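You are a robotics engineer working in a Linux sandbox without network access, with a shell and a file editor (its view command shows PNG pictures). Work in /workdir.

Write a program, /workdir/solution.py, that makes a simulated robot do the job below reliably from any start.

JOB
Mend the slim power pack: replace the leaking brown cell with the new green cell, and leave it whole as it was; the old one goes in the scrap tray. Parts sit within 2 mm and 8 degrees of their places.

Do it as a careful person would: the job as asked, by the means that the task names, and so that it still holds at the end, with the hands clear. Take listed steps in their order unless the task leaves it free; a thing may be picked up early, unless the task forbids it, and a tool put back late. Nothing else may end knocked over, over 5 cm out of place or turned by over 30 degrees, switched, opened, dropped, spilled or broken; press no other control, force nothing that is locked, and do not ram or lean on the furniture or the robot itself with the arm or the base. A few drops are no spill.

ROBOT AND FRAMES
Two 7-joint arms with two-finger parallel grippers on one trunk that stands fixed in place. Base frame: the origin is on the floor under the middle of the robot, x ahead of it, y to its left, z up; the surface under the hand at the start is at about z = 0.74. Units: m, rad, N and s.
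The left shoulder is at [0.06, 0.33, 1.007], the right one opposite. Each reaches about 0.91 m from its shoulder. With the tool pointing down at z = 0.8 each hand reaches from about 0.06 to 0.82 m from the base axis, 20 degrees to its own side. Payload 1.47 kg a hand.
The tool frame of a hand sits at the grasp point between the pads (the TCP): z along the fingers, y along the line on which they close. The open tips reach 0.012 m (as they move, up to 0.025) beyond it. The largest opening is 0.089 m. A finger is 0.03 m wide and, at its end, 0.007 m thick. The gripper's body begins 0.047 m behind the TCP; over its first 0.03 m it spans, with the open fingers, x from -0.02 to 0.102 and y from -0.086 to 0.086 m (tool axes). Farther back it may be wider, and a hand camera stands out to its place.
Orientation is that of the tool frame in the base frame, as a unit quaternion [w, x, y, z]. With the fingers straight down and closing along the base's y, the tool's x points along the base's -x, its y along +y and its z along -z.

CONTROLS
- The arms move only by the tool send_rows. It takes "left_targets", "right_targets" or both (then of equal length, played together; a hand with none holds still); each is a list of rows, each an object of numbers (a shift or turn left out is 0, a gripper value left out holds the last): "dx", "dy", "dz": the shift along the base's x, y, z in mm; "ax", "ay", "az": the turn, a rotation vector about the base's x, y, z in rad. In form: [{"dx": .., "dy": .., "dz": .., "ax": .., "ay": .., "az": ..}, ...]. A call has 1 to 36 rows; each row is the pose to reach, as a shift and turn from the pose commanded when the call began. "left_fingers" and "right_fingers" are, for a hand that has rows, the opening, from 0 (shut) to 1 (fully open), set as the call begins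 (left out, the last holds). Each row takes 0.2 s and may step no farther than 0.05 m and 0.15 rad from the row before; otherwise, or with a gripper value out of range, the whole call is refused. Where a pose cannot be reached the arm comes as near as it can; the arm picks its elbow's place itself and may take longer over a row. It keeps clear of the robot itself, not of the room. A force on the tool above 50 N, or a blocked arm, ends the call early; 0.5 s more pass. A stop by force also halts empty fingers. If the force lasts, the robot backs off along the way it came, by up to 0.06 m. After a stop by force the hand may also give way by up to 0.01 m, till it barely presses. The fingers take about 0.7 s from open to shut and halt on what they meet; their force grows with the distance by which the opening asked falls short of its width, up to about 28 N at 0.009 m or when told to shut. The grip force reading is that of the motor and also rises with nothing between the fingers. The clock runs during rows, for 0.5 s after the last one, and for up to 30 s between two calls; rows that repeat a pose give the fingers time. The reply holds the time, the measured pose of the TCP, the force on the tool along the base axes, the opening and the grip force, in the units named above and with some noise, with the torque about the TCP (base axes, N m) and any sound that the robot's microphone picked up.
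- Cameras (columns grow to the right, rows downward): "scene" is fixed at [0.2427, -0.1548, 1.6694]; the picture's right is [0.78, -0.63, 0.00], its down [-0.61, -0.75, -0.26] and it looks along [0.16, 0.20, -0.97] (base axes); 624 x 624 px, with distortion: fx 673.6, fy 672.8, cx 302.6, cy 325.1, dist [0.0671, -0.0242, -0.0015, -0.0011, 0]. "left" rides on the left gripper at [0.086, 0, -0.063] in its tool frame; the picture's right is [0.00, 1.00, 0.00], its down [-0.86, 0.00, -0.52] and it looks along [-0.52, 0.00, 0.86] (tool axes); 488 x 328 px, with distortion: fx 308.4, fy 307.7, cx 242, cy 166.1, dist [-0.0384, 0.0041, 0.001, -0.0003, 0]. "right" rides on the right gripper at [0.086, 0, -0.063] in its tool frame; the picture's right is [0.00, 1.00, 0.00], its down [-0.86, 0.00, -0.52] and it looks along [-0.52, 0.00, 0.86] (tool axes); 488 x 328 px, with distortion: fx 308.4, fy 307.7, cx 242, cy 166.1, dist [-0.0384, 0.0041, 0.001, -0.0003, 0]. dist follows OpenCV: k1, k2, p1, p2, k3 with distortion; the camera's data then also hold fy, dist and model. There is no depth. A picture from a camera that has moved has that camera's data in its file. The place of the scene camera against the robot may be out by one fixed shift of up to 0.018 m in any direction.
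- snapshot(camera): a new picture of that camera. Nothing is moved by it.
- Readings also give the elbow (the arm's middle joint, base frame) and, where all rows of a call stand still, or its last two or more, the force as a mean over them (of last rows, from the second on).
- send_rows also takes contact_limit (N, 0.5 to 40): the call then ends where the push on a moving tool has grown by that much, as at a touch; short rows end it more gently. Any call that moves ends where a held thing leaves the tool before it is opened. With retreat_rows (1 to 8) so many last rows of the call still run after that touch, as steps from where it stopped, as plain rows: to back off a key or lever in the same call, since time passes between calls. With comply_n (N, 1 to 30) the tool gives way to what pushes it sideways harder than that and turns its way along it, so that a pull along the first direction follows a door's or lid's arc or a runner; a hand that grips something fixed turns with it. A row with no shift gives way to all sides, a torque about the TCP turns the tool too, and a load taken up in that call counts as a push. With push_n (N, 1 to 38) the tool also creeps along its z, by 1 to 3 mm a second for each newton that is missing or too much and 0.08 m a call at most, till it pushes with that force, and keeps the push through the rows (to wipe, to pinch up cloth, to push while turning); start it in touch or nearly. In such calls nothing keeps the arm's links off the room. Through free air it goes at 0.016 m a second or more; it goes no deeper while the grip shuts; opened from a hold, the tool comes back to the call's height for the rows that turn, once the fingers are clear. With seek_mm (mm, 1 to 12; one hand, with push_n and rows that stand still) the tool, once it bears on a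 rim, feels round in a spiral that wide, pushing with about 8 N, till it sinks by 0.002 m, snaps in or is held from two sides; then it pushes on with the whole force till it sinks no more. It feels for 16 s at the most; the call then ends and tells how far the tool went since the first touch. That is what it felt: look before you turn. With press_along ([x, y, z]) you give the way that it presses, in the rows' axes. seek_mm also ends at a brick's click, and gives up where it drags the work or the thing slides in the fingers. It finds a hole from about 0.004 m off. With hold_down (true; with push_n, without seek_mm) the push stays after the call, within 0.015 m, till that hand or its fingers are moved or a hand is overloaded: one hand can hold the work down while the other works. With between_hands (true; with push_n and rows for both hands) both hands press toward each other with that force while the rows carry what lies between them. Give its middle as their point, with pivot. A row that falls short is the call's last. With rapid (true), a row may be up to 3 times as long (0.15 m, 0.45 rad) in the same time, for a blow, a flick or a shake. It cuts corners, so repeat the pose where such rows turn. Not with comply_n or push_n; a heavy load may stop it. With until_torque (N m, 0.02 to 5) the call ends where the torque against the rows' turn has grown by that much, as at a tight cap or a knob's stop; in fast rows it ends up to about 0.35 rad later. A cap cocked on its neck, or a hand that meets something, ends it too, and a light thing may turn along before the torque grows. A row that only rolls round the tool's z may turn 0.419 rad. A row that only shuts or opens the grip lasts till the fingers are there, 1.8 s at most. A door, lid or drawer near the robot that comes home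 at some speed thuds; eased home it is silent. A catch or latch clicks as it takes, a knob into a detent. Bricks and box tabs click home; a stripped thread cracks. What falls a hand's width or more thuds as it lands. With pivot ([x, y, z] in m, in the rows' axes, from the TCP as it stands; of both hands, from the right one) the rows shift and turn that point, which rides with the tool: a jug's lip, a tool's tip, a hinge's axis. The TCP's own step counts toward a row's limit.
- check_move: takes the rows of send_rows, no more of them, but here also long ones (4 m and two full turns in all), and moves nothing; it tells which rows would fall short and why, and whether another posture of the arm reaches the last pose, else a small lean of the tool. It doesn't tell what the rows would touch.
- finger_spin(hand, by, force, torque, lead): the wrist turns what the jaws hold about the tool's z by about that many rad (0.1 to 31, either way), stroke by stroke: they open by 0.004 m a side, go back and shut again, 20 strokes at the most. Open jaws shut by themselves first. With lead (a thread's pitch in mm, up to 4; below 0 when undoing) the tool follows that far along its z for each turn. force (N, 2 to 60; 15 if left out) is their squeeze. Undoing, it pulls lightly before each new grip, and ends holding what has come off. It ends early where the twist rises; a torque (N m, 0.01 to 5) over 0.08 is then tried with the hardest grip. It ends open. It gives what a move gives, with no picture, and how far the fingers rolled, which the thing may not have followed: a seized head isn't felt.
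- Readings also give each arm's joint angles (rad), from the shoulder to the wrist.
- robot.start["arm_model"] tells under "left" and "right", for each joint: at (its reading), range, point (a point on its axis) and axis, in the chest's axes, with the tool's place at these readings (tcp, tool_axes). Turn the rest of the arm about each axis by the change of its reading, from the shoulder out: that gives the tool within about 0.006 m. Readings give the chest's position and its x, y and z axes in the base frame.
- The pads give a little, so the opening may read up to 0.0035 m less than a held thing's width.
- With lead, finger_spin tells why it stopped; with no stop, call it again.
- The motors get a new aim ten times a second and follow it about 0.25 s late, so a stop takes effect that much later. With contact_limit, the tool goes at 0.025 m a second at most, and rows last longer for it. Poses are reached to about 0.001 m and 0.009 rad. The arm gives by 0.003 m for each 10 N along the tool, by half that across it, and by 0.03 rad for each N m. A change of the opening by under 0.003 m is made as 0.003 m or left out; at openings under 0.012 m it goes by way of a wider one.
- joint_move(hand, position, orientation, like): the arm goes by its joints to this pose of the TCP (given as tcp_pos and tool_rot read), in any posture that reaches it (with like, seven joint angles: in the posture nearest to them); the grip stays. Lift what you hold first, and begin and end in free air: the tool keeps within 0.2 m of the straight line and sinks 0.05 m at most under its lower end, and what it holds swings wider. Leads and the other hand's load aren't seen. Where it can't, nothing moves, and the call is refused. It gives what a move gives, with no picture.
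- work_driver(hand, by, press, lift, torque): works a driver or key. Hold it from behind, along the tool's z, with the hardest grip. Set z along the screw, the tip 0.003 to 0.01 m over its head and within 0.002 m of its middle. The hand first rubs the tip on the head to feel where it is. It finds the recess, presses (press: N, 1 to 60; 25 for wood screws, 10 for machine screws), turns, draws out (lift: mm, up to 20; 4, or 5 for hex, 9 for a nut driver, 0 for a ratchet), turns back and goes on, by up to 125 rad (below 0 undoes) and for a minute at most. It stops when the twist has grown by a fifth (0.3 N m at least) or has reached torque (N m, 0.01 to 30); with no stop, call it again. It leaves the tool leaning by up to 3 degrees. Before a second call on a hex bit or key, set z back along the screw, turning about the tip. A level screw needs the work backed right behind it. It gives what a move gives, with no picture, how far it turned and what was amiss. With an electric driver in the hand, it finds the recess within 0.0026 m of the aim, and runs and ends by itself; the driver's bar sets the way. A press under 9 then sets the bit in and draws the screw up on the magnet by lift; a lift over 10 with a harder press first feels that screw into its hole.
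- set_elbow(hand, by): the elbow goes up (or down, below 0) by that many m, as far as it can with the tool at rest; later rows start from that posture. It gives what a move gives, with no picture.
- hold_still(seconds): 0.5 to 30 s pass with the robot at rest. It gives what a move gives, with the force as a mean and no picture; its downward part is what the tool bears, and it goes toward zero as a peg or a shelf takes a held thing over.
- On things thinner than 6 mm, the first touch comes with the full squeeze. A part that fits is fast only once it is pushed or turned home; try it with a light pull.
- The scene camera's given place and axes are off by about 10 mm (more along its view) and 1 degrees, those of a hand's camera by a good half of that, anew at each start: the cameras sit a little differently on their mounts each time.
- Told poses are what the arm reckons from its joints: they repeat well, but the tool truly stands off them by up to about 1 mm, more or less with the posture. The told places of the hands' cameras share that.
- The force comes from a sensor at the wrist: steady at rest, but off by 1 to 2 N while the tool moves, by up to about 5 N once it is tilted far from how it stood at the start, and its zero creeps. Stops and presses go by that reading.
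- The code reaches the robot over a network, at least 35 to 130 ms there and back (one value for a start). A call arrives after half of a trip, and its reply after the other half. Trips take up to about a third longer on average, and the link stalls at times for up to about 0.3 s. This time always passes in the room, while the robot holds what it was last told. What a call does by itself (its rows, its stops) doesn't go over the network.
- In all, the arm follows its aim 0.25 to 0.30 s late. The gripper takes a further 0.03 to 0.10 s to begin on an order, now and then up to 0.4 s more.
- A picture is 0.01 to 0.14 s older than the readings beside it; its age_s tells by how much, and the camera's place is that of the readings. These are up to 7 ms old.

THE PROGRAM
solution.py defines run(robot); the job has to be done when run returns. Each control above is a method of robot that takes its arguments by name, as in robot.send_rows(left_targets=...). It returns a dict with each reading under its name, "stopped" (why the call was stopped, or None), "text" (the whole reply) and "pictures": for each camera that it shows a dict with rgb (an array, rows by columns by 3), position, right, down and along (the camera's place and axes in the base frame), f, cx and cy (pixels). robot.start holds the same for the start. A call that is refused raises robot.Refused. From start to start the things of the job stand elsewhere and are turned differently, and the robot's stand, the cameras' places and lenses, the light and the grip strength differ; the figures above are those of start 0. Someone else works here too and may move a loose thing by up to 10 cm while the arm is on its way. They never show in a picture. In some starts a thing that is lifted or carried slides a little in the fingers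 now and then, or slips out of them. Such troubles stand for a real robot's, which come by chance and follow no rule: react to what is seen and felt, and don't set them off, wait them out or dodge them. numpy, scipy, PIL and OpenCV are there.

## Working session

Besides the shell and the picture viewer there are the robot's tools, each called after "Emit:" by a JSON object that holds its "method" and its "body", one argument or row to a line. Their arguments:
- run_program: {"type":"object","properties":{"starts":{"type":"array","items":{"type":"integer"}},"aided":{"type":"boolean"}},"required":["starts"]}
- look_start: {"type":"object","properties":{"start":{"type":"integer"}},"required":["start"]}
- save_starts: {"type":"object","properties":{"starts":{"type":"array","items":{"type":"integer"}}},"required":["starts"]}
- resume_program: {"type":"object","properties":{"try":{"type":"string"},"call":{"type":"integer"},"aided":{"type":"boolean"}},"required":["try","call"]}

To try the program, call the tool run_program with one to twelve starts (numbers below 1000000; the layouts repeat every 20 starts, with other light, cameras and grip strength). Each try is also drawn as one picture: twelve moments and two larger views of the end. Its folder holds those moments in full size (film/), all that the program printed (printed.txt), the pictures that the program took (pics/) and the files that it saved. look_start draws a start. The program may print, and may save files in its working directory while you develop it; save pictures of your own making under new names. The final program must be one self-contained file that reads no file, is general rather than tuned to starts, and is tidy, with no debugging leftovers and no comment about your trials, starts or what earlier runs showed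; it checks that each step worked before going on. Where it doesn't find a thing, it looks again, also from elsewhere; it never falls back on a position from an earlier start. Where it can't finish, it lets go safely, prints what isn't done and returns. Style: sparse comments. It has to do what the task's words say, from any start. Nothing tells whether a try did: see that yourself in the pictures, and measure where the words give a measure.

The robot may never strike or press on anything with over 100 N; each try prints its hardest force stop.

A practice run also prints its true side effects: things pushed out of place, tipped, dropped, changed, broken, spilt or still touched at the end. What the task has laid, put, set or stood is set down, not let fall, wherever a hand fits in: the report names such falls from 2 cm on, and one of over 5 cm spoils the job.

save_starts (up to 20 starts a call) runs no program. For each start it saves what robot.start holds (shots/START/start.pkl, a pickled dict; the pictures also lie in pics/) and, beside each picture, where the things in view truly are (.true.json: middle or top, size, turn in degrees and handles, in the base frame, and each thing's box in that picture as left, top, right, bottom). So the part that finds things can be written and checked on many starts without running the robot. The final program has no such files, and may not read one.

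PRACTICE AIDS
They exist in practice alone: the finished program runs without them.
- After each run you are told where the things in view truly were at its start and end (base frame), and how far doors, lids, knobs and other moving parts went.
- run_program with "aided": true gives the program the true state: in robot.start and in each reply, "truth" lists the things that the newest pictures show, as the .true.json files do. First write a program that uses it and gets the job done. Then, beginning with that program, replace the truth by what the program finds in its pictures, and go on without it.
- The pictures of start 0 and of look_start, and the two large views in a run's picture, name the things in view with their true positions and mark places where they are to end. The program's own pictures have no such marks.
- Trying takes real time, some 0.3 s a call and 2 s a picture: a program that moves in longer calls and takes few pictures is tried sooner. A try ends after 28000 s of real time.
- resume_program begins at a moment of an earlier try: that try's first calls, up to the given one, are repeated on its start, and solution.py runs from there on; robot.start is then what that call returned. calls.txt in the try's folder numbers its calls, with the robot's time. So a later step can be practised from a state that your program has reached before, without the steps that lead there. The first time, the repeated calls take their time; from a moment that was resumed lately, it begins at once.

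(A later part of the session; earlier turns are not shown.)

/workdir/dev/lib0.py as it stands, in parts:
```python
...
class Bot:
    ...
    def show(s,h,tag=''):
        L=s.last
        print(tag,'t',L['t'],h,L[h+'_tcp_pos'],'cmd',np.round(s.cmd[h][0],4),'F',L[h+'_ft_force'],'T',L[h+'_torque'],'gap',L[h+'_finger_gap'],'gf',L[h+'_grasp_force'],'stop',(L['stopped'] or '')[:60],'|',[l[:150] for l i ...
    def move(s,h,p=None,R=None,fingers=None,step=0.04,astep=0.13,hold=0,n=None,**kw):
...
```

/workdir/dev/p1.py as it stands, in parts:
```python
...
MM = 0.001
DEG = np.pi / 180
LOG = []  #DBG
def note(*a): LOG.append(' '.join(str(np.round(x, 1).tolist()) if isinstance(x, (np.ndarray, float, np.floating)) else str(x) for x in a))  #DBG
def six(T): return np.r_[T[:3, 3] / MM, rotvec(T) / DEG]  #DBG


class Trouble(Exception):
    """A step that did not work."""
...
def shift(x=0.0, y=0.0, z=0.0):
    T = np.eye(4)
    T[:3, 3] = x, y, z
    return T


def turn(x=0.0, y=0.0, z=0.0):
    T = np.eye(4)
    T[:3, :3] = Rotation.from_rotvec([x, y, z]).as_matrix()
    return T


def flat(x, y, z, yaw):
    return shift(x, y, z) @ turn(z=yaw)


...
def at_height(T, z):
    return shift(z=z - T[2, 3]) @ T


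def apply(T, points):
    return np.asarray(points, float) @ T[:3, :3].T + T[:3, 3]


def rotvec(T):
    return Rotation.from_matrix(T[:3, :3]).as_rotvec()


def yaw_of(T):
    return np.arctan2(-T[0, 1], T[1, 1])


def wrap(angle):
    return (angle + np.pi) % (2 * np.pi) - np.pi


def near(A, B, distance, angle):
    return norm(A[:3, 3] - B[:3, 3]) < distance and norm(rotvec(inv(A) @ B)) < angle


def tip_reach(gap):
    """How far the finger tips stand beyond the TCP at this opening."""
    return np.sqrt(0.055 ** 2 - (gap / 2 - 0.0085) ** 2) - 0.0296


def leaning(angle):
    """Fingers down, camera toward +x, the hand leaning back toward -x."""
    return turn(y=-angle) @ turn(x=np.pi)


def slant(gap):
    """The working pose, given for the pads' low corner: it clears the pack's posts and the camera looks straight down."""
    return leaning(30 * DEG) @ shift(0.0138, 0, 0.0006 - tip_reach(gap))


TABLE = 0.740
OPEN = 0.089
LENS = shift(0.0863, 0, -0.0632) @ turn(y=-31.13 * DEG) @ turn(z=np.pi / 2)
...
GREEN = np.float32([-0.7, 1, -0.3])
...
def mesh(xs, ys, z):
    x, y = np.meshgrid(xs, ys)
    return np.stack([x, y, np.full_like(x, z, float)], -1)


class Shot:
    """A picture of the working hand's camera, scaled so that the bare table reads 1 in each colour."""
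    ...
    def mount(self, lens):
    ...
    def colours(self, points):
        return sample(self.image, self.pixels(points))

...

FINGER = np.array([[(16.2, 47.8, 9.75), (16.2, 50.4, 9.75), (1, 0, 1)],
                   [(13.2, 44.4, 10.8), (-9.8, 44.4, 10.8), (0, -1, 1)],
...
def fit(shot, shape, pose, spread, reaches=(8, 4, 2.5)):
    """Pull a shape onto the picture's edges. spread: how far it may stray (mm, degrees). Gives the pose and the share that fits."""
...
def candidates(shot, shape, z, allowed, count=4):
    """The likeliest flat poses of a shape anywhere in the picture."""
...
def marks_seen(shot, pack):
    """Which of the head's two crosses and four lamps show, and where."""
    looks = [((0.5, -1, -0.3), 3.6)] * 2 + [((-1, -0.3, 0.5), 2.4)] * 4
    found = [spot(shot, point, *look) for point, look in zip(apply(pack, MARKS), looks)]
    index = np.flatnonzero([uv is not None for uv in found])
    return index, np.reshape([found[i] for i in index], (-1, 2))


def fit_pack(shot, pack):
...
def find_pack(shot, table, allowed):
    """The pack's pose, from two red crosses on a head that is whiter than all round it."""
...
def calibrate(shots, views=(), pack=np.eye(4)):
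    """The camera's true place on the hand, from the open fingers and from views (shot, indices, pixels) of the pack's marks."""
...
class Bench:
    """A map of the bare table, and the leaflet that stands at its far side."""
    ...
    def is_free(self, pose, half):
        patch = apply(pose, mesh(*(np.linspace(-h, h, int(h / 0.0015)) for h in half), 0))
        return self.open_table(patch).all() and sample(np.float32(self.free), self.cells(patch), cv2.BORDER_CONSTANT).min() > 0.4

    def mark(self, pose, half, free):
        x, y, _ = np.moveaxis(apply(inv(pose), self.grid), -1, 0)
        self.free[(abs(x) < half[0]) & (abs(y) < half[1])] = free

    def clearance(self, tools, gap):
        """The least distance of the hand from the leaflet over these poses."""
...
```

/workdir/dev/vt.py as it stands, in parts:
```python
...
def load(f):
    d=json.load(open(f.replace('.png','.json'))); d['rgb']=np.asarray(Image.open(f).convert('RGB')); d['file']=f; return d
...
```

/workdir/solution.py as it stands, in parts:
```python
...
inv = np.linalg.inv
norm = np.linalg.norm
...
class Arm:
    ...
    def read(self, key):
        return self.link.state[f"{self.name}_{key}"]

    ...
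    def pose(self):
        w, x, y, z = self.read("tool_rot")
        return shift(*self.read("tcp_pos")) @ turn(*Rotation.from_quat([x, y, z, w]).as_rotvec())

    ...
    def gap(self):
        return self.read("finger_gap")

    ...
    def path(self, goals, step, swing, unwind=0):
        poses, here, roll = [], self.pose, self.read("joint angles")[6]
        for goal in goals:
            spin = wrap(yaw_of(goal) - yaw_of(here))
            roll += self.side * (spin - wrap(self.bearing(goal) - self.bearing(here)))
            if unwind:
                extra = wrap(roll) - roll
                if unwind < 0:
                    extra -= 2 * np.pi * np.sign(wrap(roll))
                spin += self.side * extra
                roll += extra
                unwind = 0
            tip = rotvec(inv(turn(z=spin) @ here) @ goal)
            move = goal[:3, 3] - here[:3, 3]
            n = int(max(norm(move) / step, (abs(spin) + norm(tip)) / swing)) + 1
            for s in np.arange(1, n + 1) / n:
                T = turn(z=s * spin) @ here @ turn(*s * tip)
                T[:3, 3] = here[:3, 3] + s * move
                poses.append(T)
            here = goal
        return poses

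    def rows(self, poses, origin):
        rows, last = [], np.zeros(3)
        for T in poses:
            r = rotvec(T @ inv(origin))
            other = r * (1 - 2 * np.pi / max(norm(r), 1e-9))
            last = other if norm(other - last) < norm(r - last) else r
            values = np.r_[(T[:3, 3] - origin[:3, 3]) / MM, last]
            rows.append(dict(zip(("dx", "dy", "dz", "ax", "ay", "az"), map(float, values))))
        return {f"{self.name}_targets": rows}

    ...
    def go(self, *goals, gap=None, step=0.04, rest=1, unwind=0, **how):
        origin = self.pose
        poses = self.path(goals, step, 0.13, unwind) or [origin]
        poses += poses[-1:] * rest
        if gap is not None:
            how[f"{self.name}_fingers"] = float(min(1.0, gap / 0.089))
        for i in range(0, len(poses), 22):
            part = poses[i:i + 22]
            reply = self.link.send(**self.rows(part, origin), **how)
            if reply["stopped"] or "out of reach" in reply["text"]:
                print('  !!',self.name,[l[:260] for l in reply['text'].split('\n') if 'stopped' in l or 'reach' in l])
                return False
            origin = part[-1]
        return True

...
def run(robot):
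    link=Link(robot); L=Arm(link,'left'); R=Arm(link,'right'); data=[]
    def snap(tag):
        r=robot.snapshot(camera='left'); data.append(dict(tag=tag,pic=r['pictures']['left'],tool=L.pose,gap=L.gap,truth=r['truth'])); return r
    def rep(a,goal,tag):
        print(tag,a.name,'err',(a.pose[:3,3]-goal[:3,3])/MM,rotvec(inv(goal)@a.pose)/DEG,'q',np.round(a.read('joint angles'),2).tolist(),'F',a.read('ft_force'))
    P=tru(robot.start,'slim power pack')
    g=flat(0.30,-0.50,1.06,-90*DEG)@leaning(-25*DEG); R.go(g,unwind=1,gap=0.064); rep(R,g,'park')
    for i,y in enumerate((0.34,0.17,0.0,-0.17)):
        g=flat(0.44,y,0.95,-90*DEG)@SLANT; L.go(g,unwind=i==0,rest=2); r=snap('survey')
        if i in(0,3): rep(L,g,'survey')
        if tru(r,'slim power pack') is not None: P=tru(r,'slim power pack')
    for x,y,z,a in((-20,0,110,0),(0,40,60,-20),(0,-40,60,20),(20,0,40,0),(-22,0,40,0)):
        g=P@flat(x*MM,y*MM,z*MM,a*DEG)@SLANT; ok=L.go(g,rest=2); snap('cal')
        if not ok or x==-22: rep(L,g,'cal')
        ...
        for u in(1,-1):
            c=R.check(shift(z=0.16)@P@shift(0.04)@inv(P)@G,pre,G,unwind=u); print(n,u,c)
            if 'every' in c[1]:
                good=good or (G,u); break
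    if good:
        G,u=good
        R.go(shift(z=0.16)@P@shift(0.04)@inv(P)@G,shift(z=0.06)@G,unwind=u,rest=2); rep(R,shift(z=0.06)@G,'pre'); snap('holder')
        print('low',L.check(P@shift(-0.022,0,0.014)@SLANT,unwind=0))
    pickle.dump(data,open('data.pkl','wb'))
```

View /workdir/start0/pics/000_scene.png

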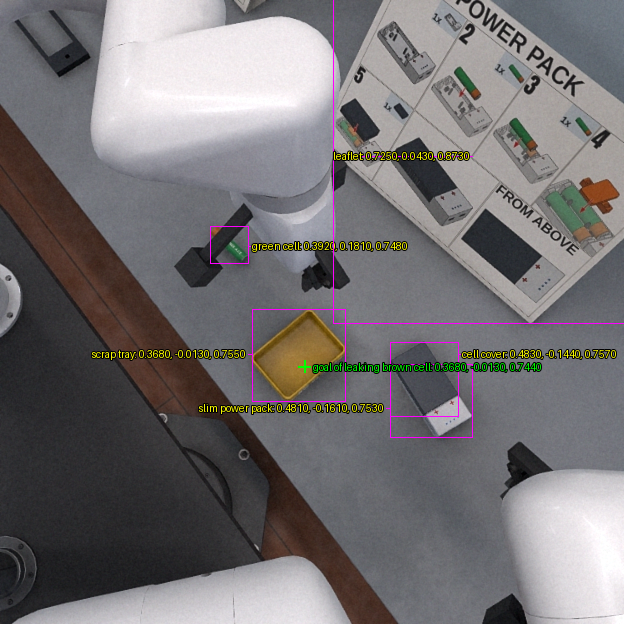

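```bash
cd /workdir; cat dev/mont.py dev/zoom.py; for i in 5 6 7 8; do echo "--- e$i"; cat dev/e$i.py | head -60; done; ls runs/00[5-9]_start0/pics runs/010_start0/pics runs/013_start0/pics | grep -v json | tr '\n' ' '
```

```text
import sys,glob
from PIL import Image, ImageDraw
def mont(files,out,cols=3,scale=1.0,crop=None):
    ims=[Image.open(f).convert('RGB') for f in files]
    if crop: ims=[i.crop(crop) for i in ims]
    w=int(max(i.width for i in ims)*scale);h=int(max(i.height for i in ims)*scale)
    cols=min(cols,len(ims))
    W=Image.new('RGB',(cols*w,((len(ims)-1)//cols+1)*h))
    for k,(i,f) in enumerate(zip(ims,files)):
        j=i.resize((int(i.width*scale),int(i.height*scale)),Image.BICUBIC)
        ImageDraw.Draw(j).text((3,3),f[-32:],fill=(255,255,0))
        W.paste(j,((k%cols)*w,(k//cols)*h))
    W.save(out)
if __name__=='__main__':
    mont(sys.argv[3:],'/tmp/m.png',int(sys.argv[1]),float(sys.argv[2]))
import sys, numpy as np
from PIL import Image, ImageDraw
# zoom.py cols scale x0,y0,x1,y1 files...
cols=int(sys.argv[1]);sc=float(sys.argv[2]);box=tuple(map(int,sys.argv[3].split(',')))
fs=sys.argv[4:]
w=int((box[2]-box[0])*sc);h=int((box[3]-box[1])*sc)
W=Image.new('RGB',(min(cols,len(fs))*w,((len(fs)-1)//cols+1)*h))
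for k,f in enumerate(fs):
    i=Image.open(f).convert('RGB').crop(box)
    i=Image.fromarray((255*(np.asarray(i)/255.)**0.6).astype('uint8')).resize((w,h),Image.BICUBIC)
    ImageDraw.Draw(i).text((3,3),f[-32:],fill=(255,255,0))
    W.paste(i,((k%cols)*w,(k//cols)*h))
W.save('/tmp/m.png')
--- e5
def run(robot):
    robot.start=robot.hold_still(seconds=0.5)
    b=Bot(robot)
    P=np.array([0.4835,-0.1603,0.]); Rp=Rz(-96*D)
    W=lambda x,y,z:P+Rp@np.array([x,y,z])
    RL=Rp@DOWN
    b.move('left',[0.49,0.0,0.85],RL); b.move('left',[0.49,0.0,0.775])
    b.move('left',[0.49,0.0,0.755],step=0.002,contact_limit=2)
    b.move('left',fingers=0.8,hold=3)
    b.move('left',[0.49,0.0,0.83],fingers=0.8)
    b.move('left',W(-0.017,0,0.83),fingers=0.58);b.snap('left')
    b.move('left',W(-0.017,0,0.7825)); settle(b,'left',W(-0.017,0,0.7825)); b.show('left');b.snap('left')
    b.move('left',fingers=0.3,hold=4); b.show('left');b.snap('left')
    p=b.cmd['left'][0]
    for k in range(1,11):
        b.move('left',p+[0,0,k*0.001],hold=2); b.show('left')
        print(tr(b.snap('left'),('pack','clamp')))
    b.move('left',W(-0.017,0,0.83),hold=2); b.show('left');print(tr(b.snap('left')))
    b.move('left',[0.56,0.0,0.83]); b.move('left',[0.56,0.0,0.778])
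    b.move('left',[0.56,0.0,0.755],step=0.002,contact_limit=2); b.show('left');print(tr(b.snap('left')))
    b.move('left',fingers=0.6,hold=3)
    b.move('left',[0.56,0.0,0.83]);print(tr(b.snap('left')))
    b.move('left',W(-0.017,-0.0125,0.83),fingers=0.21,hold=3);b.snap('left')
    b.move('left',W(-0.017,-0.0125,0.79)); settle(b,'left',W(-0.017,-0.0125,0.79));b.show('left');b.snap('left')
--- e6
def run(robot):
    robot.start=robot.hold_still(seconds=0.5)
    b=Bot(robot)
    P=np.array([0.4834,-0.1601,0.]); Rp=Rz(-95*D)
    W=lambda x,y,z:P+Rp@np.array([x,y,z])
    RL=Rp@DOWN
    b.move('left',W(-0.017,-0.0125,0.79),RL)
    for z in [0.786,0.783,0.781,0.779,0.777,0.775]:
        b.move('left',W(-0.017,-0.0125,z),step=0.001,contact_limit=3);b.show('left')
        if b.last['stopped']: break
    print(tr(b.snap('left'),('pack','cell')))
    b.move('left',fingers=0.0,hold=4); b.show('left');print(tr(b.snap('left'),('pack','cell')))
    p=b.cmd['left'][0]
    for k in range(1,7):
        b.move('left',p+[0,0,k*0.0015],hold=2); b.show('left')
        print(tr(b.snap('left'),('pack','brown')))
    b.move('left',p+[0,0,0.04],hold=2); b.show('left');print(tr(b.snap('left'),('pack','brown')))
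    b.move('left',p+[0,0.04,0.04],hold=2);b.snap('left')
    b.move('left',p+[0,0,0.04]);b.move('left',p+[0,0,0.012])
    for k in range(10,-4,-1):
        b.move('left',p+[0,0,k*0.001],hold=2); b.show('left')
    print(tr(b.snap('left'),('pack','brown')))
--- e7
def run(robot):
    robot.start=robot.hold_still(seconds=0.5)
    b=Bot(robot)
    P=np.array([0.4831,-0.1603,0.]); Rp=Rz(-95*D)
    W=lambda x,y,z:P+Rp@np.array([x,y,z])
    RL=Rp@DOWN
    for x in [-0.0175,-0.017,-0.0165,-0.016,-0.0155,-0.015,-0.014]:
        b.move('left',W(x,-0.0125,0.789),RL); settle(b,'left',W(x,-0.0125,0.789))
        b.move('left',b.cmd['left'][0]-[0,0,0.014],step=0.001,contact_limit=3)
        print(x,np.round(Rp.T@(b.pose('left')[0]-P),4),b.last['left_ft_force'],b.last['left_torque'])
        b.move('left',b.cmd['left'][0]+[0,0,0.003],step=0.001)
        if b.pose('left')[0][2]<0.785: b.snap('left');b.move('left',b.cmd['left'][0]+[0,0,0.01],step=0.003)
    b.move('left',W(-0.017,-0.0125,0.85))
    b.move('right',b.cmd['right'][0]+[0,0,0.03]); b.move('right',[0.40,-0.40,0.95])
    b.move('left',[0.45,0.05,0.95],Rz(180*D)@DOWN,fingers=0.21)
    p,R=cam_pose([0.45,0.05,0.935],0.2,90*D,85*D)
    b.move('right',p,R,fingers=1); b.show('right'); b.snap('right')
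    b.move('left',R=Rz(90*D)@DOWN); b.snap('right')
    b.move('left',fingers=1,hold=4); b.snap('right')
--- e8
def run(robot):
    robot.start=robot.hold_still(seconds=0.5)
    b=Bot(robot)
    b.move('left',[0.45,-0.05,0.88])
    b.move('right',b.cmd['right'][0]+[0,0,0.03]); b.move('right',[0.36,-0.42,0.95])
    P=np.array([0.481,-0.159,-97*D])
    b.move('left',R=Rz(170*D)@DOWN)
    T=30*D
    tipc=np.array([-0.0138,0,0.0248])
    def at(x,y,z): 
        R=Rz(P[2]+np.pi)@Ry(T)@DOWN
        return W(P,[x,y,z])[0]-R@tipc,R
    b.move('left',*at(-0.017,-0.0125,0.80),fingers=0.6);b.show('left')
    P=packpose(b.snap('left')['pictures']['left'],P,CAL['left']);print(P[:2],P[2]/D)
    for x in(-0.0205,):
        b.move('left',*at(x,-0.0125,0.766),fingers=0.205,hold=3);settle(b,'left',at(x,-0.0125,0.766)[0]);b.snap('left')
        b.move('left',b.cmd['left'][0]-[0,0,0.02],step=0.001,contact_limit=3);b.show('left')
        p,R=b.pose('left'); print('corner',(p+R@tipc-[P[0],P[1],0])@Rz(P[2]))
    print(tr(b.snap('left'),('pack','cell')))
    b.move('left',fingers=0.0,hold=4); b.show('left');print(tr(b.snap('left'),('pack','brown')))
    p=b.cmd['left'][0]
    for k in range(1,6):
        b.move('left',p+[0,0,k*0.002],hold=2); b.show('left')
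        print(tr(b.snap('left'),('pack','brown')))
    b.move('left',p+[0,0,0.04],hold=2); b.show('left');print(tr(b.snap('left'),('pack','brown')))
runs/005_start0/pics: 046_left.png 050_left.png 053_left.png 055_left.png 058_left.png 063_right.png 067_right.png 070_right.png  runs/006_start0/pics: 048_left.png 054_left.png 056_left.png 058_left.png 060_left.png 063_left.png 065_left.png 067_left.png 069_left.png 072_left.png 074_left.png 076_left.png 078_left.png 081_left.png 085_left.png 089_left.png 091_left.png 097_left.png  runs/007_start0/pics: 103_left.png 106_left.png 108_left.png 110_left.png 112_left.png 115_left.png 117_left.png 119_left.png 121_left.png 124_left.png 144_left.png  runs/008_start0/pics: 155_right.png 158_right.png 160_right.png  runs/009_start0/pics: 107_left.png 109_left.png 112_left.png 114_left.png 116_left.png 118_left.png 121_left.png 123_left.png 125_left.png 127_left.png  runs/010_start0/pics: 108_left.png 117_left.png 123_left.png 127_left.png 129_left.png 131_left.png 133_left.png 136_left.png 138_left.png 140_left.png 142_left.png 144_left.png 147_left.png 149_left.png 151_left.png 153_left.png 155_left.png 159_left.png 161_left.png 163_left.png 165_left.png 167_left.png 169_left.png 172_left.png 174_left.png 176_left.png 178_left.png 180_left.png 182_left.png 185_left.png 187_left.png 189_left.png  runs/013_start0/pics: 000_left.png 000_right.png 000_scene.png 004_left.png 006_left.png 008_left.png 011_left.png 013_left.png 015_left.png 018_left.png 020_left.png 022_left.png 029_left.png 
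```

```bash
cd /workdir; python dev/mont.py 3 1.0 runs/013_start0/pics/{008,011,013,020,029}_left.png runs/010_start0/pics/{108,117,155}_left.png runs/011_start0/pics/223_left.png 2>&1 || ls runs/011_start0/pics
```

```text
Traceback (most recent call last):
  File "/workdir/dev/mont.py", line 15, in <module>
    mont(sys.argv[3:],'/tmp/m.png',int(sys.argv[1]),float(sys.argv[2]))
    ~~~~^^^^^^^^^^^^^^^^^^^^^^^^^^^^^^^^^^^^^^^^^^^^^^^^^^^^^^^^^^^^^^^
  File "/workdir/dev/mont.py", line 4, in mont
    ims=[Image.open(f).convert('RGB') for f in files]
         ~~~~~~~~~~^^^
FileNotFoundError: [Errno 2] No such file or directory: 'runs/011_start0/pics/223_left.png'
194_left.json
194_left.png
198_left.json
198_left.png
200_left.json
200_left.png
202_left.json
202_left.png
204_left.json
204_left.png
206_left.json
206_left.png
208_left.json
208_left.png
211_left.json
211_left.png
213_left.json
213_left.png
215_left.json
215_left.png
217_left.json
217_left.png
219_left.json
219_left.png
221_left.json
221_left.png
226_left.json
226_left.png
228_left.json
228_left.png
233_left.json
233_left.png
236_left.json
236_left.png
243_left.json
243_left.png
245_left.json
245_left.png
247_left.json
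247_left.png
250_left.json
250_left.png
252_left.json
252_left.png
254_left.json
254_left.png
256_left.json
256_left.png
258_left.json
258_left.png
260_left.json
260_left.png
```

View /tmp/m.png

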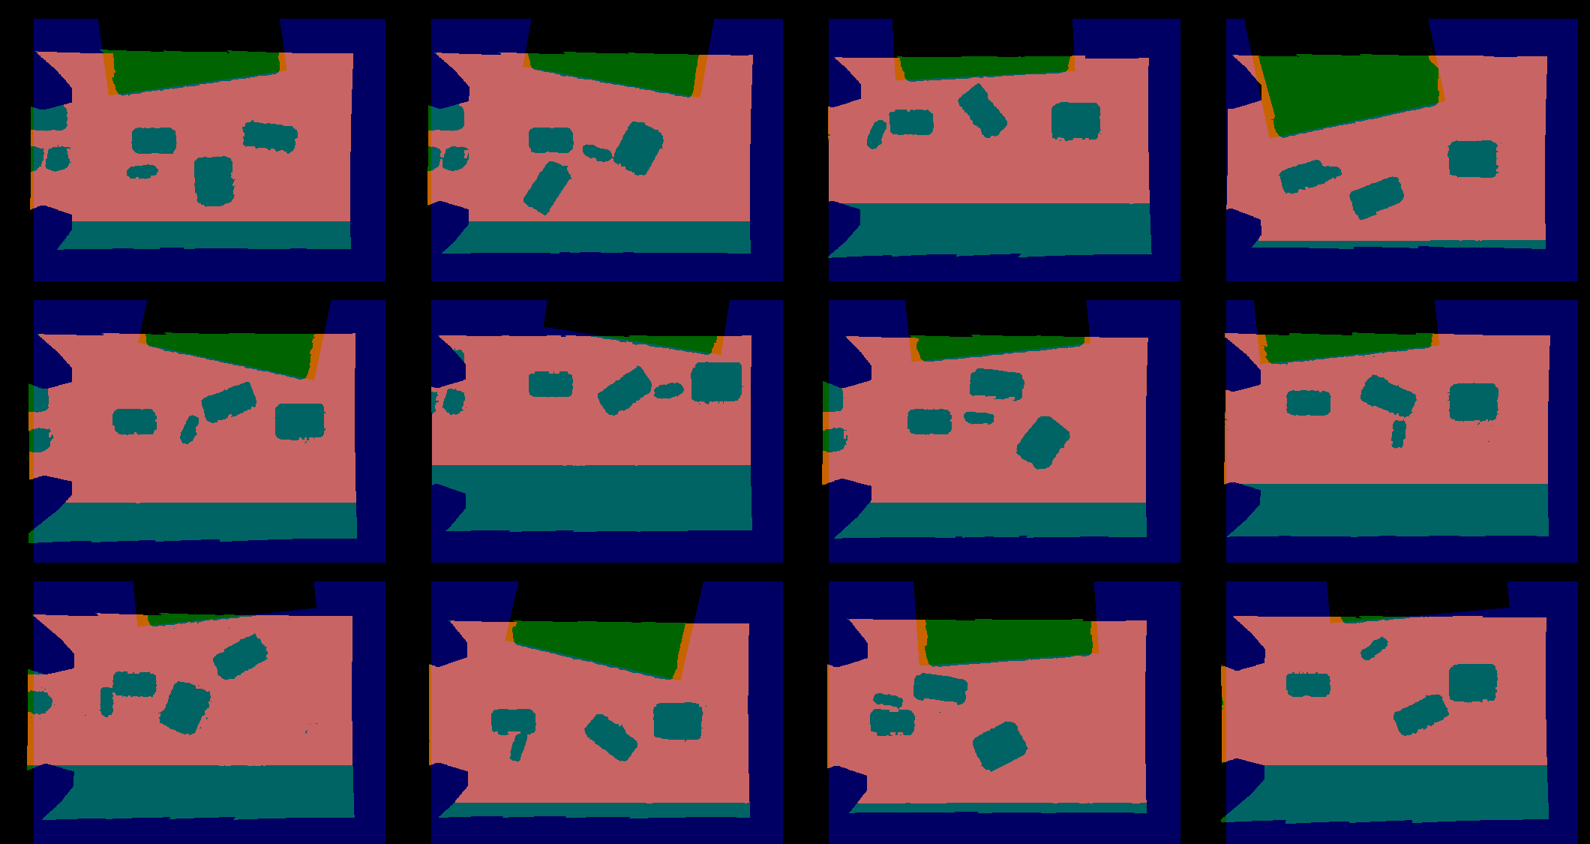

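```bash
cd /workdir; python dev/mont.py 3 1.0 runs/013_start0/pics/{008,011,013,020,029}_left.png runs/010_start0/pics/{108,117,155}_left.png runs/011_start0/pics/243_left.png
```

```text
(no output)
```

View /tmp/m.png

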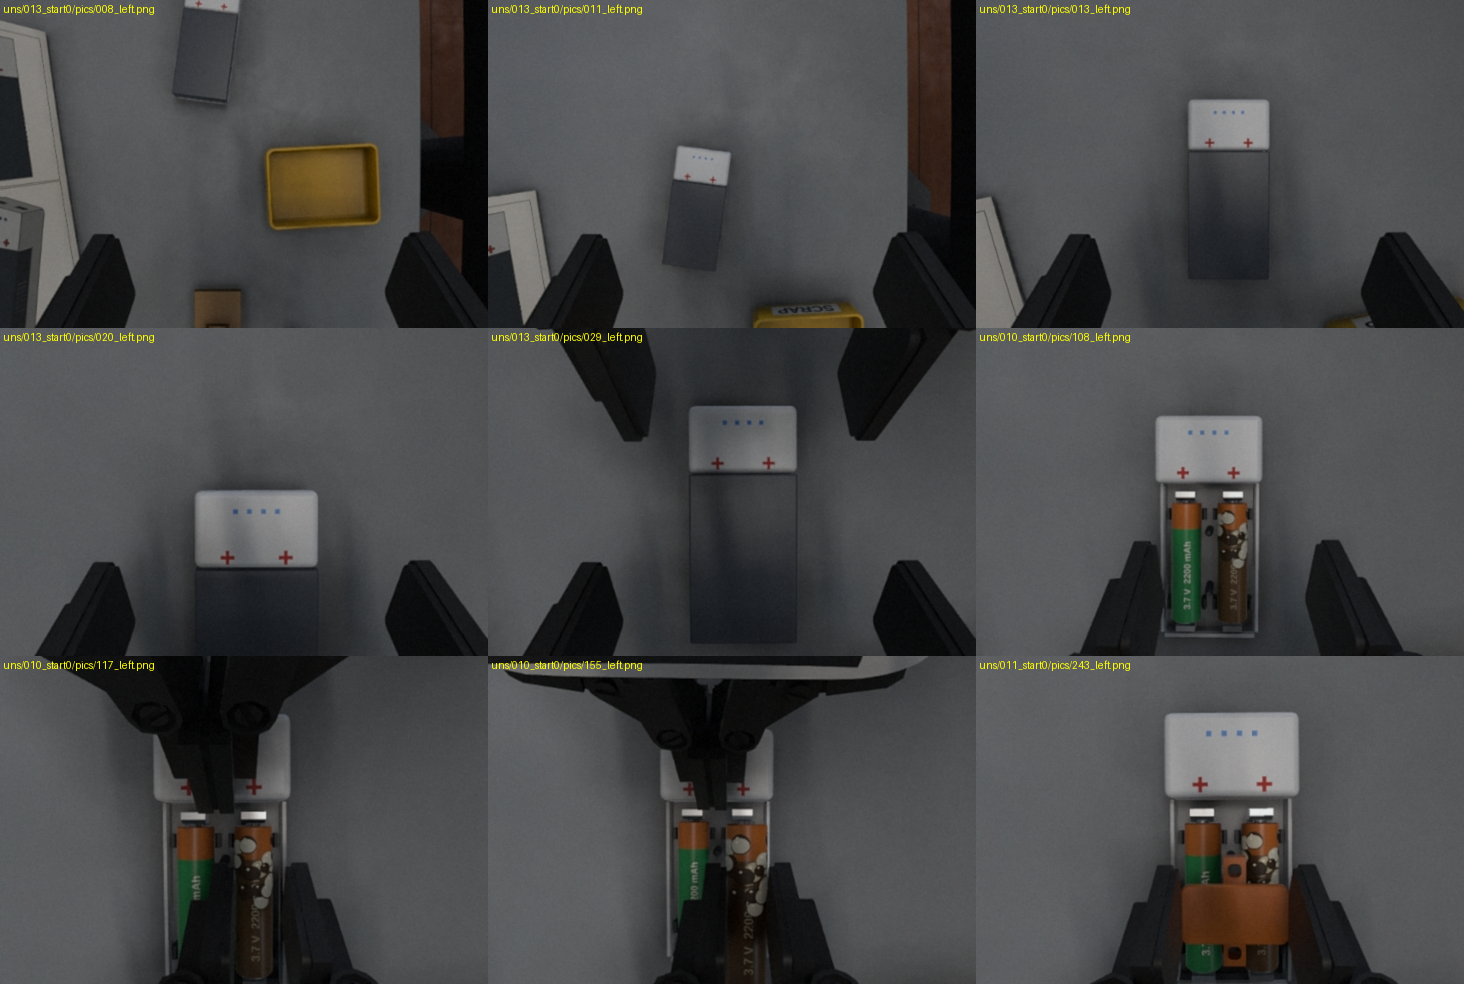

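```bash
cd /workdir; cat > dev/p2.py <<'EOF'


class Part:
    """A loose thing. Sizes in mm: its origin's height when it lies on the table, half its footprint,
    where the pads' low corner takes it, its width there, and the opening that clears it."""

    def __init__(self, name, shape, height, half, grip=(0, 0, 0), width=0, opening=89):
        self.name, self.shape, self.pose = name, shape, None
        self.height, self.width, self.opening = height * MM, width * MM, opening * MM
        self.half, self.grip = np.multiply(half, MM), shift(*np.multiply(grip, MM))


COVER_SEAT = shift(-17 * MM, 0, 27 * MM)
CLAMP_SEAT = shift(-16.5 * MM, 0, 24 * MM)
HEAD_GRIP = shift(0.044, 0, 0.015) @ leaning(-22 * DEG) @ shift(z=-0.0215)
HOLDER_HOME = flat(0.30, -0.50, 1.06, -90 * DEG) @ leaning(-22 * DEG)
CARRY = 0.036


def cell_seat(side):
    return shift(-16.5 * MM, side * 12.55 * MM, 12 * MM)


def raised(T, dz):
    return shift(z=dz) @ T


def level(T):
    return flat(*T[:3, 3], yaw_of(T))


class Arm:
    def __init__(self, job, name):
        self.job, self.name = job, name
        self.side = 1 if name == "left" else -1

    def read(self, key):
        return self.job.state[f"{self.name}_{key}"]

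    @property
    def pose(self):
        w, x, y, z = self.read("tool_rot")
        return shift(*self.read("tcp_pos")) @ turn(*Rotation.from_quat([x, y, z, w]).as_rotvec())

    @property
    def gap(self):
        return self.read("finger_gap")

    def bearing(self, T):
        x, y, _ = apply(T, [0, 0, -0.247])
        return np.arctan2(y - 0.33 * self.side, x - 0.06)

    def path(self, goals, step, swing, laps=None):
        """Poses through the goals. Each turn about the vertical goes the way that keeps the wrist off its stop, or adds the laps given."""
        poses, here, roll = [], self.pose, self.read("joint angles")[6]
        for i, goal in enumerate(goals):
            spin = wrap(yaw_of(goal) - yaw_of(here))
            roll += self.side * (spin - wrap(self.bearing(goal) - self.bearing(here)))
            extra = 2 * np.pi * laps[i] if laps else 0
            spin, roll = spin + extra, roll + self.side * extra
            tip = rotvec(inv(turn(z=spin) @ here) @ goal)
            move = goal[:3, 3] - here[:3, 3]
            count = int(max(norm(move) / step, (abs(spin) + norm(tip)) / swing)) + 1
            for s in np.arange(1, count + 1) / count:
                poses.append(shift(*s * move) @ here @ turn(*here[2, :3] * s * spin) @ turn(*s * tip))
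            here = goal
        return poses, roll

    def rows(self, poses, origin):
        rows, last = [], np.zeros(3)
        for T in poses:
            r = rotvec(T @ inv(origin))
            other = r * (1 - 2 * np.pi / max(norm(r), 1e-9))
            last = other if norm(other - last) < norm(r - last) else r
            values = np.r_[(T[:3, 3] - origin[:3, 3]) / MM, last]
            rows.append(dict(zip(("dx", "dy", "dz", "ax", "ay", "az"), map(float, values))))
        return {f"{self.name}_targets": rows}

    def route(self, *goals):
        """The laps that bring the hand through the goals clear of the leaflet and the joints' stops, or None."""
        options = []
        for lap in (0, -1, 1):
            laps = [lap] + [0] * (len(goals) - 1)
            poses, roll = self.path(goals, 0.3, 0.7, laps)
            if abs(roll) < 4:
                options.append((abs(roll) + 0.9 * abs(lap), laps, poses))
        for _, laps, poses in sorted(options, key=lambda option: option[0]):
            bench = self.job.bench
            if bench and bench.clearance(self.path(goals, 0.04, 0.2, laps)[0], 0.066) < 0.005:
                note('leaflet in the way')  #DBG
                continue
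            text = self.job.robot.check_move(**self.rows(poses, self.pose))["text"]
            if "every row is in reach" in text:
                return laps
            note('no route', laps, text[:200].replace('\n', ' '))  #DBG
        return None

    def go(self, *goals, gap=None, step=0.04, rest=1, laps=None, **how):
        """Move through the goals; gives the reason if the move was cut short."""
        origin = self.pose
        poses = self.path(goals, step, 0.13, laps)[0] or [origin]
        poses += poses[-1:] * rest
        if gap is not None:
            how[f"{self.name}_fingers"] = float(min(1, gap / OPEN))
        for i in range(0, len(poses), 22):
            reply = self.job.send(**self.rows(poses[i:i + 22], origin), **how)
            if reply["stopped"] or "out of reach" in reply["text"]:
                note(' stop', self.name, reply["stopped"] or "out of reach", np.array(self.read('ft_force')))  #DBG
                return reply["stopped"] or "out of reach"
            origin = poses[i:i + 22][-1]
        return None

    def travel(self, *goals, **how):
        laps = self.route(*goals)
        if laps is None or self.go(*goals, laps=laps, rest=2, **how):
            raise Trouble(f"the {self.name} hand could not get there")

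    def settle(self, goal, within=0.25 * MM):
        for _ in range(4):
            if near(self.pose, goal, within, 0.005) or self.go(goal):
                break

    def fingers(self, gap):
        self.go(gap=gap, rest=3)

    def lower(self, goal, limit=3.0):
        """Feel down to the goal in short stages that stay on its line; gives how far short of it a touch stopped the hand."""
        for _ in range(12):
            left = self.pose[2, 3] - goal[2, 3]
            if left < 0.3 * MM:
                break
            stage = raised(goal, left / 2 if left > 4 * MM else 0)
            if self.go(stage, step=max(MM, left / 10), contact_limit=limit):
                break
        return self.pose[2, 3] - goal[2, 3]


class Job:
    def __init__(self, robot):
        self.robot, self.state, self.sounds = robot, robot.start, []
        self.hand, self.holder = Arm(self, "left"), Arm(self, "right")
        self.lens, self.table, self.bench, self.pack, self.side = LENS, TABLE, None, None, None
        self.held, self.in_hand, self.holding = None, None, False
        self.cover = Part("cover", cover_shape, 20, (43, 27), (-5, 0, -13.5), 54, 66)
        self.clamp = Part("clamp", clamp_shape, 11.5, (21, 20), (-3, 0, -7.5), 40, 50)
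        self.old = Part("old cell", old_cell_shape, 8, (33, 8), (-4, 0, -2), 16, 26)
        self.new = Part("new cell", new_cell_shape, 8, (33, 8), (-4, 0, -2), 16, 26)
        self.tray = Part("tray", tray_shape, 30, (55, 40))
        self.dump = []  #DBG

    def send(self, **call):
        self.state = self.robot.send_rows(**call)
        self.sounds += [line for line in self.state["text"].splitlines() if line.startswith("heard")]
        if 'heard' in self.state['text']: note('  ', self.sounds[-1])  #DBG
        return self.state

    def look(self, tag=''):
        self.state = self.robot.snapshot(camera="left")
        self.dump.append(dict(tag=tag, pic=self.state['pictures']['left'], tool=self.hand.pose, gap=self.hand.gap, lens=self.lens, pack=self.pack, truth=self.state.get('truth'), held=self.held and self.held.name, in_hand=self.in_hand))  #DBG
        note('#%d' % (len(self.dump) - 1), tag, 't', self.state['t'], 'gap', self.hand.gap / MM)  #DBG
        return Shot(self.state["pictures"]["left"], self.hand.pose, self.hand.gap, self.lens)

    def err(self, name, pose):  #DBG
        key, dz = {'cover': ('cell cover', 10), 'clamp': ('cell clamp', 5.7), 'old cell': ('leaking brown cell', 0), 'new cell': ('green cell', 0), 'tray': ('scrap tray', 15), 'pack': ('slim power pack', -13.5)}[name]  #DBG
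        t = [t for t in self.state.get('truth') or [] if t['name'] == key]  #DBG
        if not t or pose is None: return ''  #DBG
        return 'err %s tilt %s' % (six(inv(flat(*t[0]['centre'], t[0]['yaw'] * DEG) @ shift(z=dz * MM)) @ pose).round(1).tolist(), t[0].get('tilt'))  #DBG

    # Looking

    def over(self, pose, height):
        """The hand's pose that has the camera above a place, with the finger tips this high."""
        return at_height(level(pose), self.table + height) @ shift(-0.03) @ slant(OPEN)

    def survey(self):
        shots = []
        for y in (0.34, 0.17, 0, -0.17):
            self.hand.travel(flat(0.46, y, TABLE + 0.23, -90 * DEG) @ slant(OPEN), gap=OPEN)
            shots.append(self.look('survey'))
        return shots

    def search(self, part, shots):
        """The best match of a part in these pictures, if there is a good one."""
        best, found = 0.6, None
        for shot in shots:
            for pose in candidates(shot, part.shape, self.table + part.height, self.bench.open_table):
                pose, share = fit(shot, part.shape, pose, (5, 5, 0.5, 0.3, 0.3, 6))
                if share > best and looks_right(shot, part.shape, pose):
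                    best, found = share, level(pose)
        note('search', part.name, best * 100, self.err(part.name, found))  #DBG
        return found

    def get_bearings(self):
        self.holder.travel(HOLDER_HOME, gap=0.066)
        shots = self.survey()
        self.open_shots = shots + [Shot(self.robot.start["pictures"]["left"], shots[0].tool, OPEN, LENS)]
        self.lens = calibrate(self.open_shots)[0]
        for shot in shots:
            shot.mount(self.lens)
        self.bench = Bench(shots, self.table)
        packs = [pack for pack in (find_pack(shot, self.table, self.bench.open_table) for shot in shots) if pack is not None]
        if not packs:
            raise Trouble("the pack was not found")
        self.pack = packs[0]
        for part in (self.new, self.tray):
            part.pose = self.search(part, shots)

    def see_pack(self, shot):
        pack = fit_pack(shot, self.pack)
        if pack is None:
            pack = find_pack(shot, self.table, self.bench.open_table)
        if pack is None:
            raise Trouble("the pack was not found")
        note('  pack', six(inv(self.pack) @ pack)[[0, 1, 5]], len(marks_seen(shot, pack)[0]), self.err('pack', pack))  #DBG
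        moved = not near(pack, self.pack, 4 * MM, 4 * DEG)
        self.pack = pack
        return not moved

    def measure_pack(self):
        views = []
        for x, y, z, yaw in ((-20, 0, 110, 0), (0, 40, 60, -20), (0, -40, 60, 20), (20, 0, 42, 0), (-22, 0, 42, 0)):
            self.hand.travel(self.pack @ flat(x * MM, y * MM, z * MM, yaw * DEG) @ slant(OPEN), gap=OPEN)
            shot = self.look('cal')
            self.see_pack(shot)
            views.append((shot, *marks_seen(shot, self.pack)))
        lens, pack, miss = calibrate(self.open_shots + [view[0] for view in views], views, self.pack)
        if miss > 1.2:
            raise Trouble("the camera's views of the pack do not agree")
        self.lens, self.pack, self.table = lens, pack, pack[2, 3]

    def refine(self, part, shot, spread=(3, 3, 0.3, 0.3, 0.3, 4)):
        pose, share = fit(shot, part.shape, part.pose, spread)
        note('  fit', part.name, six(inv(part.pose) @ pose), 'share', share * 100, self.err(part.name, pose))  #DBG
        return pose, share

    # Handling

    def grip_pose(self, part, pose=None):
        return (part.pose if pose is None else pose) @ part.grip @ slant(part.width)

    def carry_height(self, part):
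        return self.table + CARRY + part.height

    def hold_pack(self):
        self.hand.go(self.pack @ shift(-0.022, 0, 0.06) @ slant(OPEN), gap=self.cover.opening)
        grip = self.pack @ HEAD_GRIP
        self.holder.travel(self.pack @ shift(0.04, 0, 0.16) @ HEAD_GRIP, raised(grip, 0.03), gap=0.066)
        self.see_pack(self.look('holder above'))
        grip = self.pack @ HEAD_GRIP
        self.holder.settle(raised(grip, 0.025), 0.5 * MM)
        if self.holder.lower(grip, 4) > 2 * MM:
            raise Trouble("the holding hand met something")
        self.holder.fingers(0)
        self.holding = True
        note('holder gap', self.holder.gap / MM, np.array(self.holder.read('ft_force')))  #DBG
        if abs(self.holder.gap - 0.053) > 0.004:
            raise Trouble("the holding hand missed the pack")
        self.see_pack(self.look('held'))

    def free_pack(self):
        self.holder.fingers(0.066)
        self.holding = False
        self.holder.go(raised(self.holder.pose, 0.04), self.pack @ shift(0.04, 0, 0.16) @ HEAD_GRIP)
        self.holder.travel(HOLDER_HOME)

    def close_on(self, part):
        self.hand.fingers(0)
        note('grip', part.name, self.hand.gap / MM, np.array(self.hand.read('ft_force')), self.hand.read('grasp_force'))  #DBG
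        if abs(self.hand.gap + MM - part.width) > 3 * MM:
            raise Trouble(f"the fingers missed the {part.name}")
        self.held, self.in_hand = part, inv(self.hand.pose) @ part.pose

    def lift(self):
        part = self.held
        self.hand.go(raised(self.hand.pose, 0.014), step=1.5 * MM)
        note('lifted', np.array(self.hand.read('ft_force')), np.array(self.holder.read('ft_force')))  #DBG
        self.hand.go(at_height(self.hand.pose @ self.in_hand, self.carry_height(part)) @ inv(self.in_hand), step=0.01, rest=2)
        self.see_held(self.look('lifted'))

    def see_held(self, shot):
        part = self.held
        if abs(self.hand.gap + MM - part.width) > 4 * MM:
            self.held = None
            raise Trouble(f"the {part.name} slipped out of the fingers")
        part.pose = shot.tool @ self.in_hand
        part.pose, share = self.refine(part, shot, (3, 1, 2, 0.5, 4, 1))
        self.in_hand = inv(shot.tool) @ part.pose

    def pull_out(self, part, seat, opening):
        part.pose = self.pack @ seat
        grip = self.grip_pose(part)
        above = at_height(grip, self.table + 0.06)
        self.hand.travel(at_height(grip, self.hand.pose[2, 3]), above, gap=opening)
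        self.hand.settle(above)
        shot = self.look('above ' + part.name)
        self.see_pack(shot)
        part.pose = self.pack @ seat
        self.refine(part, shot, (3, 3, 2, 0.3, 0.3, 4))
        grip = self.grip_pose(part)
        self.hand.settle(raised(grip, 0.015))
        short = self.hand.lower(grip)
        note('short', short / MM, six(inv(grip) @ self.hand.pose))  #DBG
        self.look('at ' + part.name)
        self.close_on(part)
        self.lift()

    def pick_up(self, part):
        self.hand.go(at_height(self.hand.pose, self.table + 0.11))
        self.hand.travel(raised(self.grip_pose(part), 0.07), gap=part.opening)
        part.pose = level(self.refine(part, self.look('find ' + part.name))[0])
        self.hand.go(raised(self.grip_pose(part), 0.025), rest=2)
        part.pose = level(self.refine(part, self.look('above ' + part.name))[0])
        grip = self.grip_pose(part)
        self.hand.settle(raised(grip, 0.02), 0.5 * MM)
        short = self.hand.lower(grip)
        note('short', short / MM, six(inv(grip) @ self.hand.pose))  #DBG
        self.close_on(part)
        self.lift()

    def carry(self, pose):
        self.hand.travel(at_height(pose, self.carry_height(self.held)) @ inv(self.in_hand), step=0.03)

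    def set_down(self, pose, opening=None):
        part = self.held
        goal = pose @ inv(self.in_hand)
        short = self.hand.lower(raised(goal, -2 * MM), 2.5) - 2 * MM
        note('set down', part.name, short / MM, six(inv(goal) @ self.hand.pose))  #DBG
        self.let_go(opening or part.opening)
        return short

    def let_go(self, opening):
        self.held.pose = level(self.hand.pose @ self.in_hand)
        self.hand.fingers(opening)
        self.held = None
        self.hand.go(raised(self.hand.pose, 0.015), step=0.005, rest=0)
        self.hand.go(at_height(self.hand.pose, self.table + 0.075), rest=2)

    def spare_place(self, part):
        """A bare spot near the pack where the hand can work without turning."""
        spots = mesh(np.arange(-0.24, 0.011, 0.01), np.arange(-0.24, 0.241, 0.01), part.height).reshape(-1, 3)
        margin = part.half + [0.02, 0.03]
        for x, y, z in sorted(spots, key=lambda s: np.hypot(s[0] + 0.02, s[1])):
            pose = self.pack @ shift(x, y, z)
            tool = pose @ inv(self.in_hand)
            if self.bench.is_free(at_height(pose, self.table), margin) and self.bench.clearance([tool], part.opening) > 0.025:
                if self.hand.route(raised(tool, 0.07), tool) is not None:
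                    note('spot', x / MM, y / MM)  #DBG
                    return pose
        raise Trouble(f"there is no room to set the {part.name} down")

    def put_aside(self):
        part = self.held
        pose = self.spare_place(part)
        self.carry(pose)
        self.see_held(self.look('aside'))
        self.set_down(pose)
        self.bench.mark(part.pose, part.half + 0.005, False)
        self.refine(part, self.look('laid ' + part.name))

    def line_up(self, seat, height):
        """Bring the held part over its seat, by pictures that show both."""
        part = self.held
        self.carry(self.pack @ seat)
        for dz in (None, height, height, height):
            if dz is not None:
                self.hand.settle(raised(self.pack @ seat, dz) @ inv(self.in_hand))
            shot = self.look('line up ' + part.name)
            self.see_pack(shot)
            self.see_held(shot)
            note('  off seat', six(inv(self.pack @ seat) @ part.pose))  #DBG
            if dz is not None and near(part.pose, raised(self.pack @ seat, dz), 0.4 * MM, 1.2 * DEG):
                break

    def press(self, point, force):
        """Press on a point of the pack with shut fingers; tells whether something snapped."""
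        tool = self.pack @ shift(*point) @ leaning(0) @ shift(z=-tip_reach(0))
        self.hand.go(raised(tool, 0.03), gap=0, rest=3)
        self.hand.settle(raised(tool, 0.008), 0.5 * MM)
        self.sounds.clear()
        self.hand.go(raised(tool, -0.014), step=MM, contact_limit=force)
        note('pressed', six(inv(tool) @ self.hand.pose), self.sounds)  #DBG
        self.hand.go(raised(tool, 0.03), step=0.01)
        return any("snap" in sound or "click" in sound for sound in self.sounds)

    def inspect(self, part, seat):
        self.hand.go(self.pack @ shift(-0.035, 0, 0.05) @ slant(OPEN), gap=0.07, rest=3)
        shot = self.look('inspect ' + part.name)
        self.see_pack(shot)
        part.pose = self.pack @ seat
        self.refine(part, shot, (3, 3, 2, 2, 2, 4))

    # The steps

    def open_pack(self):
        self.hold_pack()
        self.pull_out(self.cover, COVER_SEAT, self.cover.opening)
        self.put_aside()
        self.pull_out(self.clamp, CLAMP_SEAT, self.clamp.opening)
        self.put_aside()

    def scrap_old_cell(self):
        self.hand.travel(self.pack @ shift(-0.03, 0, 0.045) @ slant(OPEN))
        shot = self.look('cells')
        self.see_pack(shot)
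        green = [np.median(shot.colours(apply(self.pack @ cell_seat(side), mesh(np.arange(-0.02, 0.012, MM), [-0.004, 0.004], 0.007))) @ GREEN) for side in (-1, 1)]
        note('green', np.array(green) * 100)  #DBG
        self.side = -1 if green[0] < green[1] else 1
        self.pull_out(self.old, cell_seat(self.side), 0.0182)
        self.free_pack()
        tray = self.tray
        for yaw in sorted(np.array([0, 180, 35, -35, 145, -145]) * DEG, key=lambda a: abs(wrap(yaw_of(tray.pose) + a - yaw_of(self.hand.pose))) + 2 * abs(np.sin(a))):
            pose = at_height(tray.pose, self.table + 0.012) @ turn(z=yaw)
            if self.hand.route(at_height(pose, self.carry_height(self.old)) @ inv(self.in_hand), pose @ inv(self.in_hand)) is not None:
                break
        self.carry(pose)
        shot = self.look('tray')
        self.see_held(shot)
        tray.pose = level(self.refine(tray, shot)[0])
        self.set_down(at_height(tray.pose, self.table + 0.012) @ turn(z=yaw))
        self.refine(self.old, self.look('scrapped'))

    def fit_new_cell(self):
        seat = cell_seat(self.side)
        self.pick_up(self.new)
        self.line_up(seat, 0.016)
        self.set_down(self.pack @ seat, 0.0196)
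        self.inspect(self.new, seat)
        self.press(apply(seat, [0, 0, 0.008]), 20)
        self.inspect(self.new, seat)

    def fit_clamp(self):
        self.pick_up(self.clamp)
        self.line_up(CLAMP_SEAT, 0.0095)
        self.set_down(self.pack @ CLAMP_SEAT)
        self.inspect(self.clamp, CLAMP_SEAT)

    def fit_cover(self):
        self.pick_up(self.cover)
        self.line_up(COVER_SEAT, 0.021)
        self.set_down(self.pack @ COVER_SEAT)
        self.inspect(self.cover, COVER_SEAT)
        self.press(COVER_SEAT[:3, 3], 25)
        self.inspect(self.cover, COVER_SEAT)

    def run(self):
        for step in (self.get_bearings, self.measure_pack, self.open_pack, self.scrap_old_cell, self.fit_new_cell, self.fit_clamp, self.fit_cover):
            note('==', step.__name__)  #DBG
            step()
        self.hand.go(raised(self.hand.pose, 0.08))


def run(robot):
    job = Job(robot)
    try:
        job.run()
    except Trouble as trouble:
        print(trouble)
    except Exception:  #DBG
        import traceback; note(traceback.format_exc()); print(LOG[-1][-600:])  #DBG
    pickle.dump(job.dump, open('data.pkl', 'wb')); open('log.txt', 'w').write('\n'.join(LOG) + '\n')  #DBG
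EOF
python - <<'EOF'
import re
s=open('/workdir/dev/p1.py').read()
s=s.replace('''FINGER = np.array(''','''def looks_right(shot, shape, pose):
    """Whether the inside of a matched outline has the thing's own colour."""
    r, g, b = np.median(shot.colours(apply(pose, mesh(np.linspace(-0.01, 0.01, 9), [-0.004, 0.004], 0))).reshape(-1, 3), 0)
    return {tray_shape: b < 0.45 * g, new_cell_shape: g > 1.2 * r, clamp_shape: r > 1.35 * g}.get(shape, True)


FINGER = np.array(''')
open('/workdir/dev/p1.py','w').write(s)
EOF
cat > dev/build.sh <<'EOF'
#!/bin/bash
cd /workdir
if [ "$1" = final ]; then cat dev/p1.py dev/p2.py | grep -v '#DBG' | sed -E "s/look\(('[^']*'( \+ [a-z.]+)?)\)/look()/g; s/def look\(self, tag=''\)/def look(self)/" > solution.py; else cat dev/p1.py dev/p2.py > solution.py; fi
python -m py_compile solution.py && wc -l solution.py
EOF
chmod +x dev/build.sh; dev/build.sh; python - <<'EOF'
import pickle
d=pickle.load(open('/workdir/runs/011_start0/snap_1.pkl','rb'))
print(type(d), d.keys() if isinstance(d,dict) else len(d))
EOF
```

```text
942 solution.py
<class 'dict'> dict_keys(['stopped', 'text', 'taken', 'truth', 'pictures'])
```

```bash
cd /workdir; python - <<'EOF'
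s=open('/workdir/dev/p2.py').read()
s=s.replace('''        self.state = self.robot.snapshot(camera="left")
        self.dump.append(dict(tag=tag, pic=self.state['pictures']['left'],''','''        reply = self.robot.snapshot(camera="left")
        self.truth = reply.get('truth')  #DBG
        self.dump.append(dict(tag=tag, pic=reply['pictures']['left'],''')
s=s.replace("truth=self.state.get('truth')","truth=self.truth").replace("self.state.get('truth') or []","self.truth or []")
s=s.replace('Shot(self.state["pictures"]["left"], self.hand.pose','Shot(reply["pictures"]["left"], self.hand.pose')
open('/workdir/dev/p2.py','w').write(s)
EOF
dev/build.sh
```

```text
943 solution.py
```

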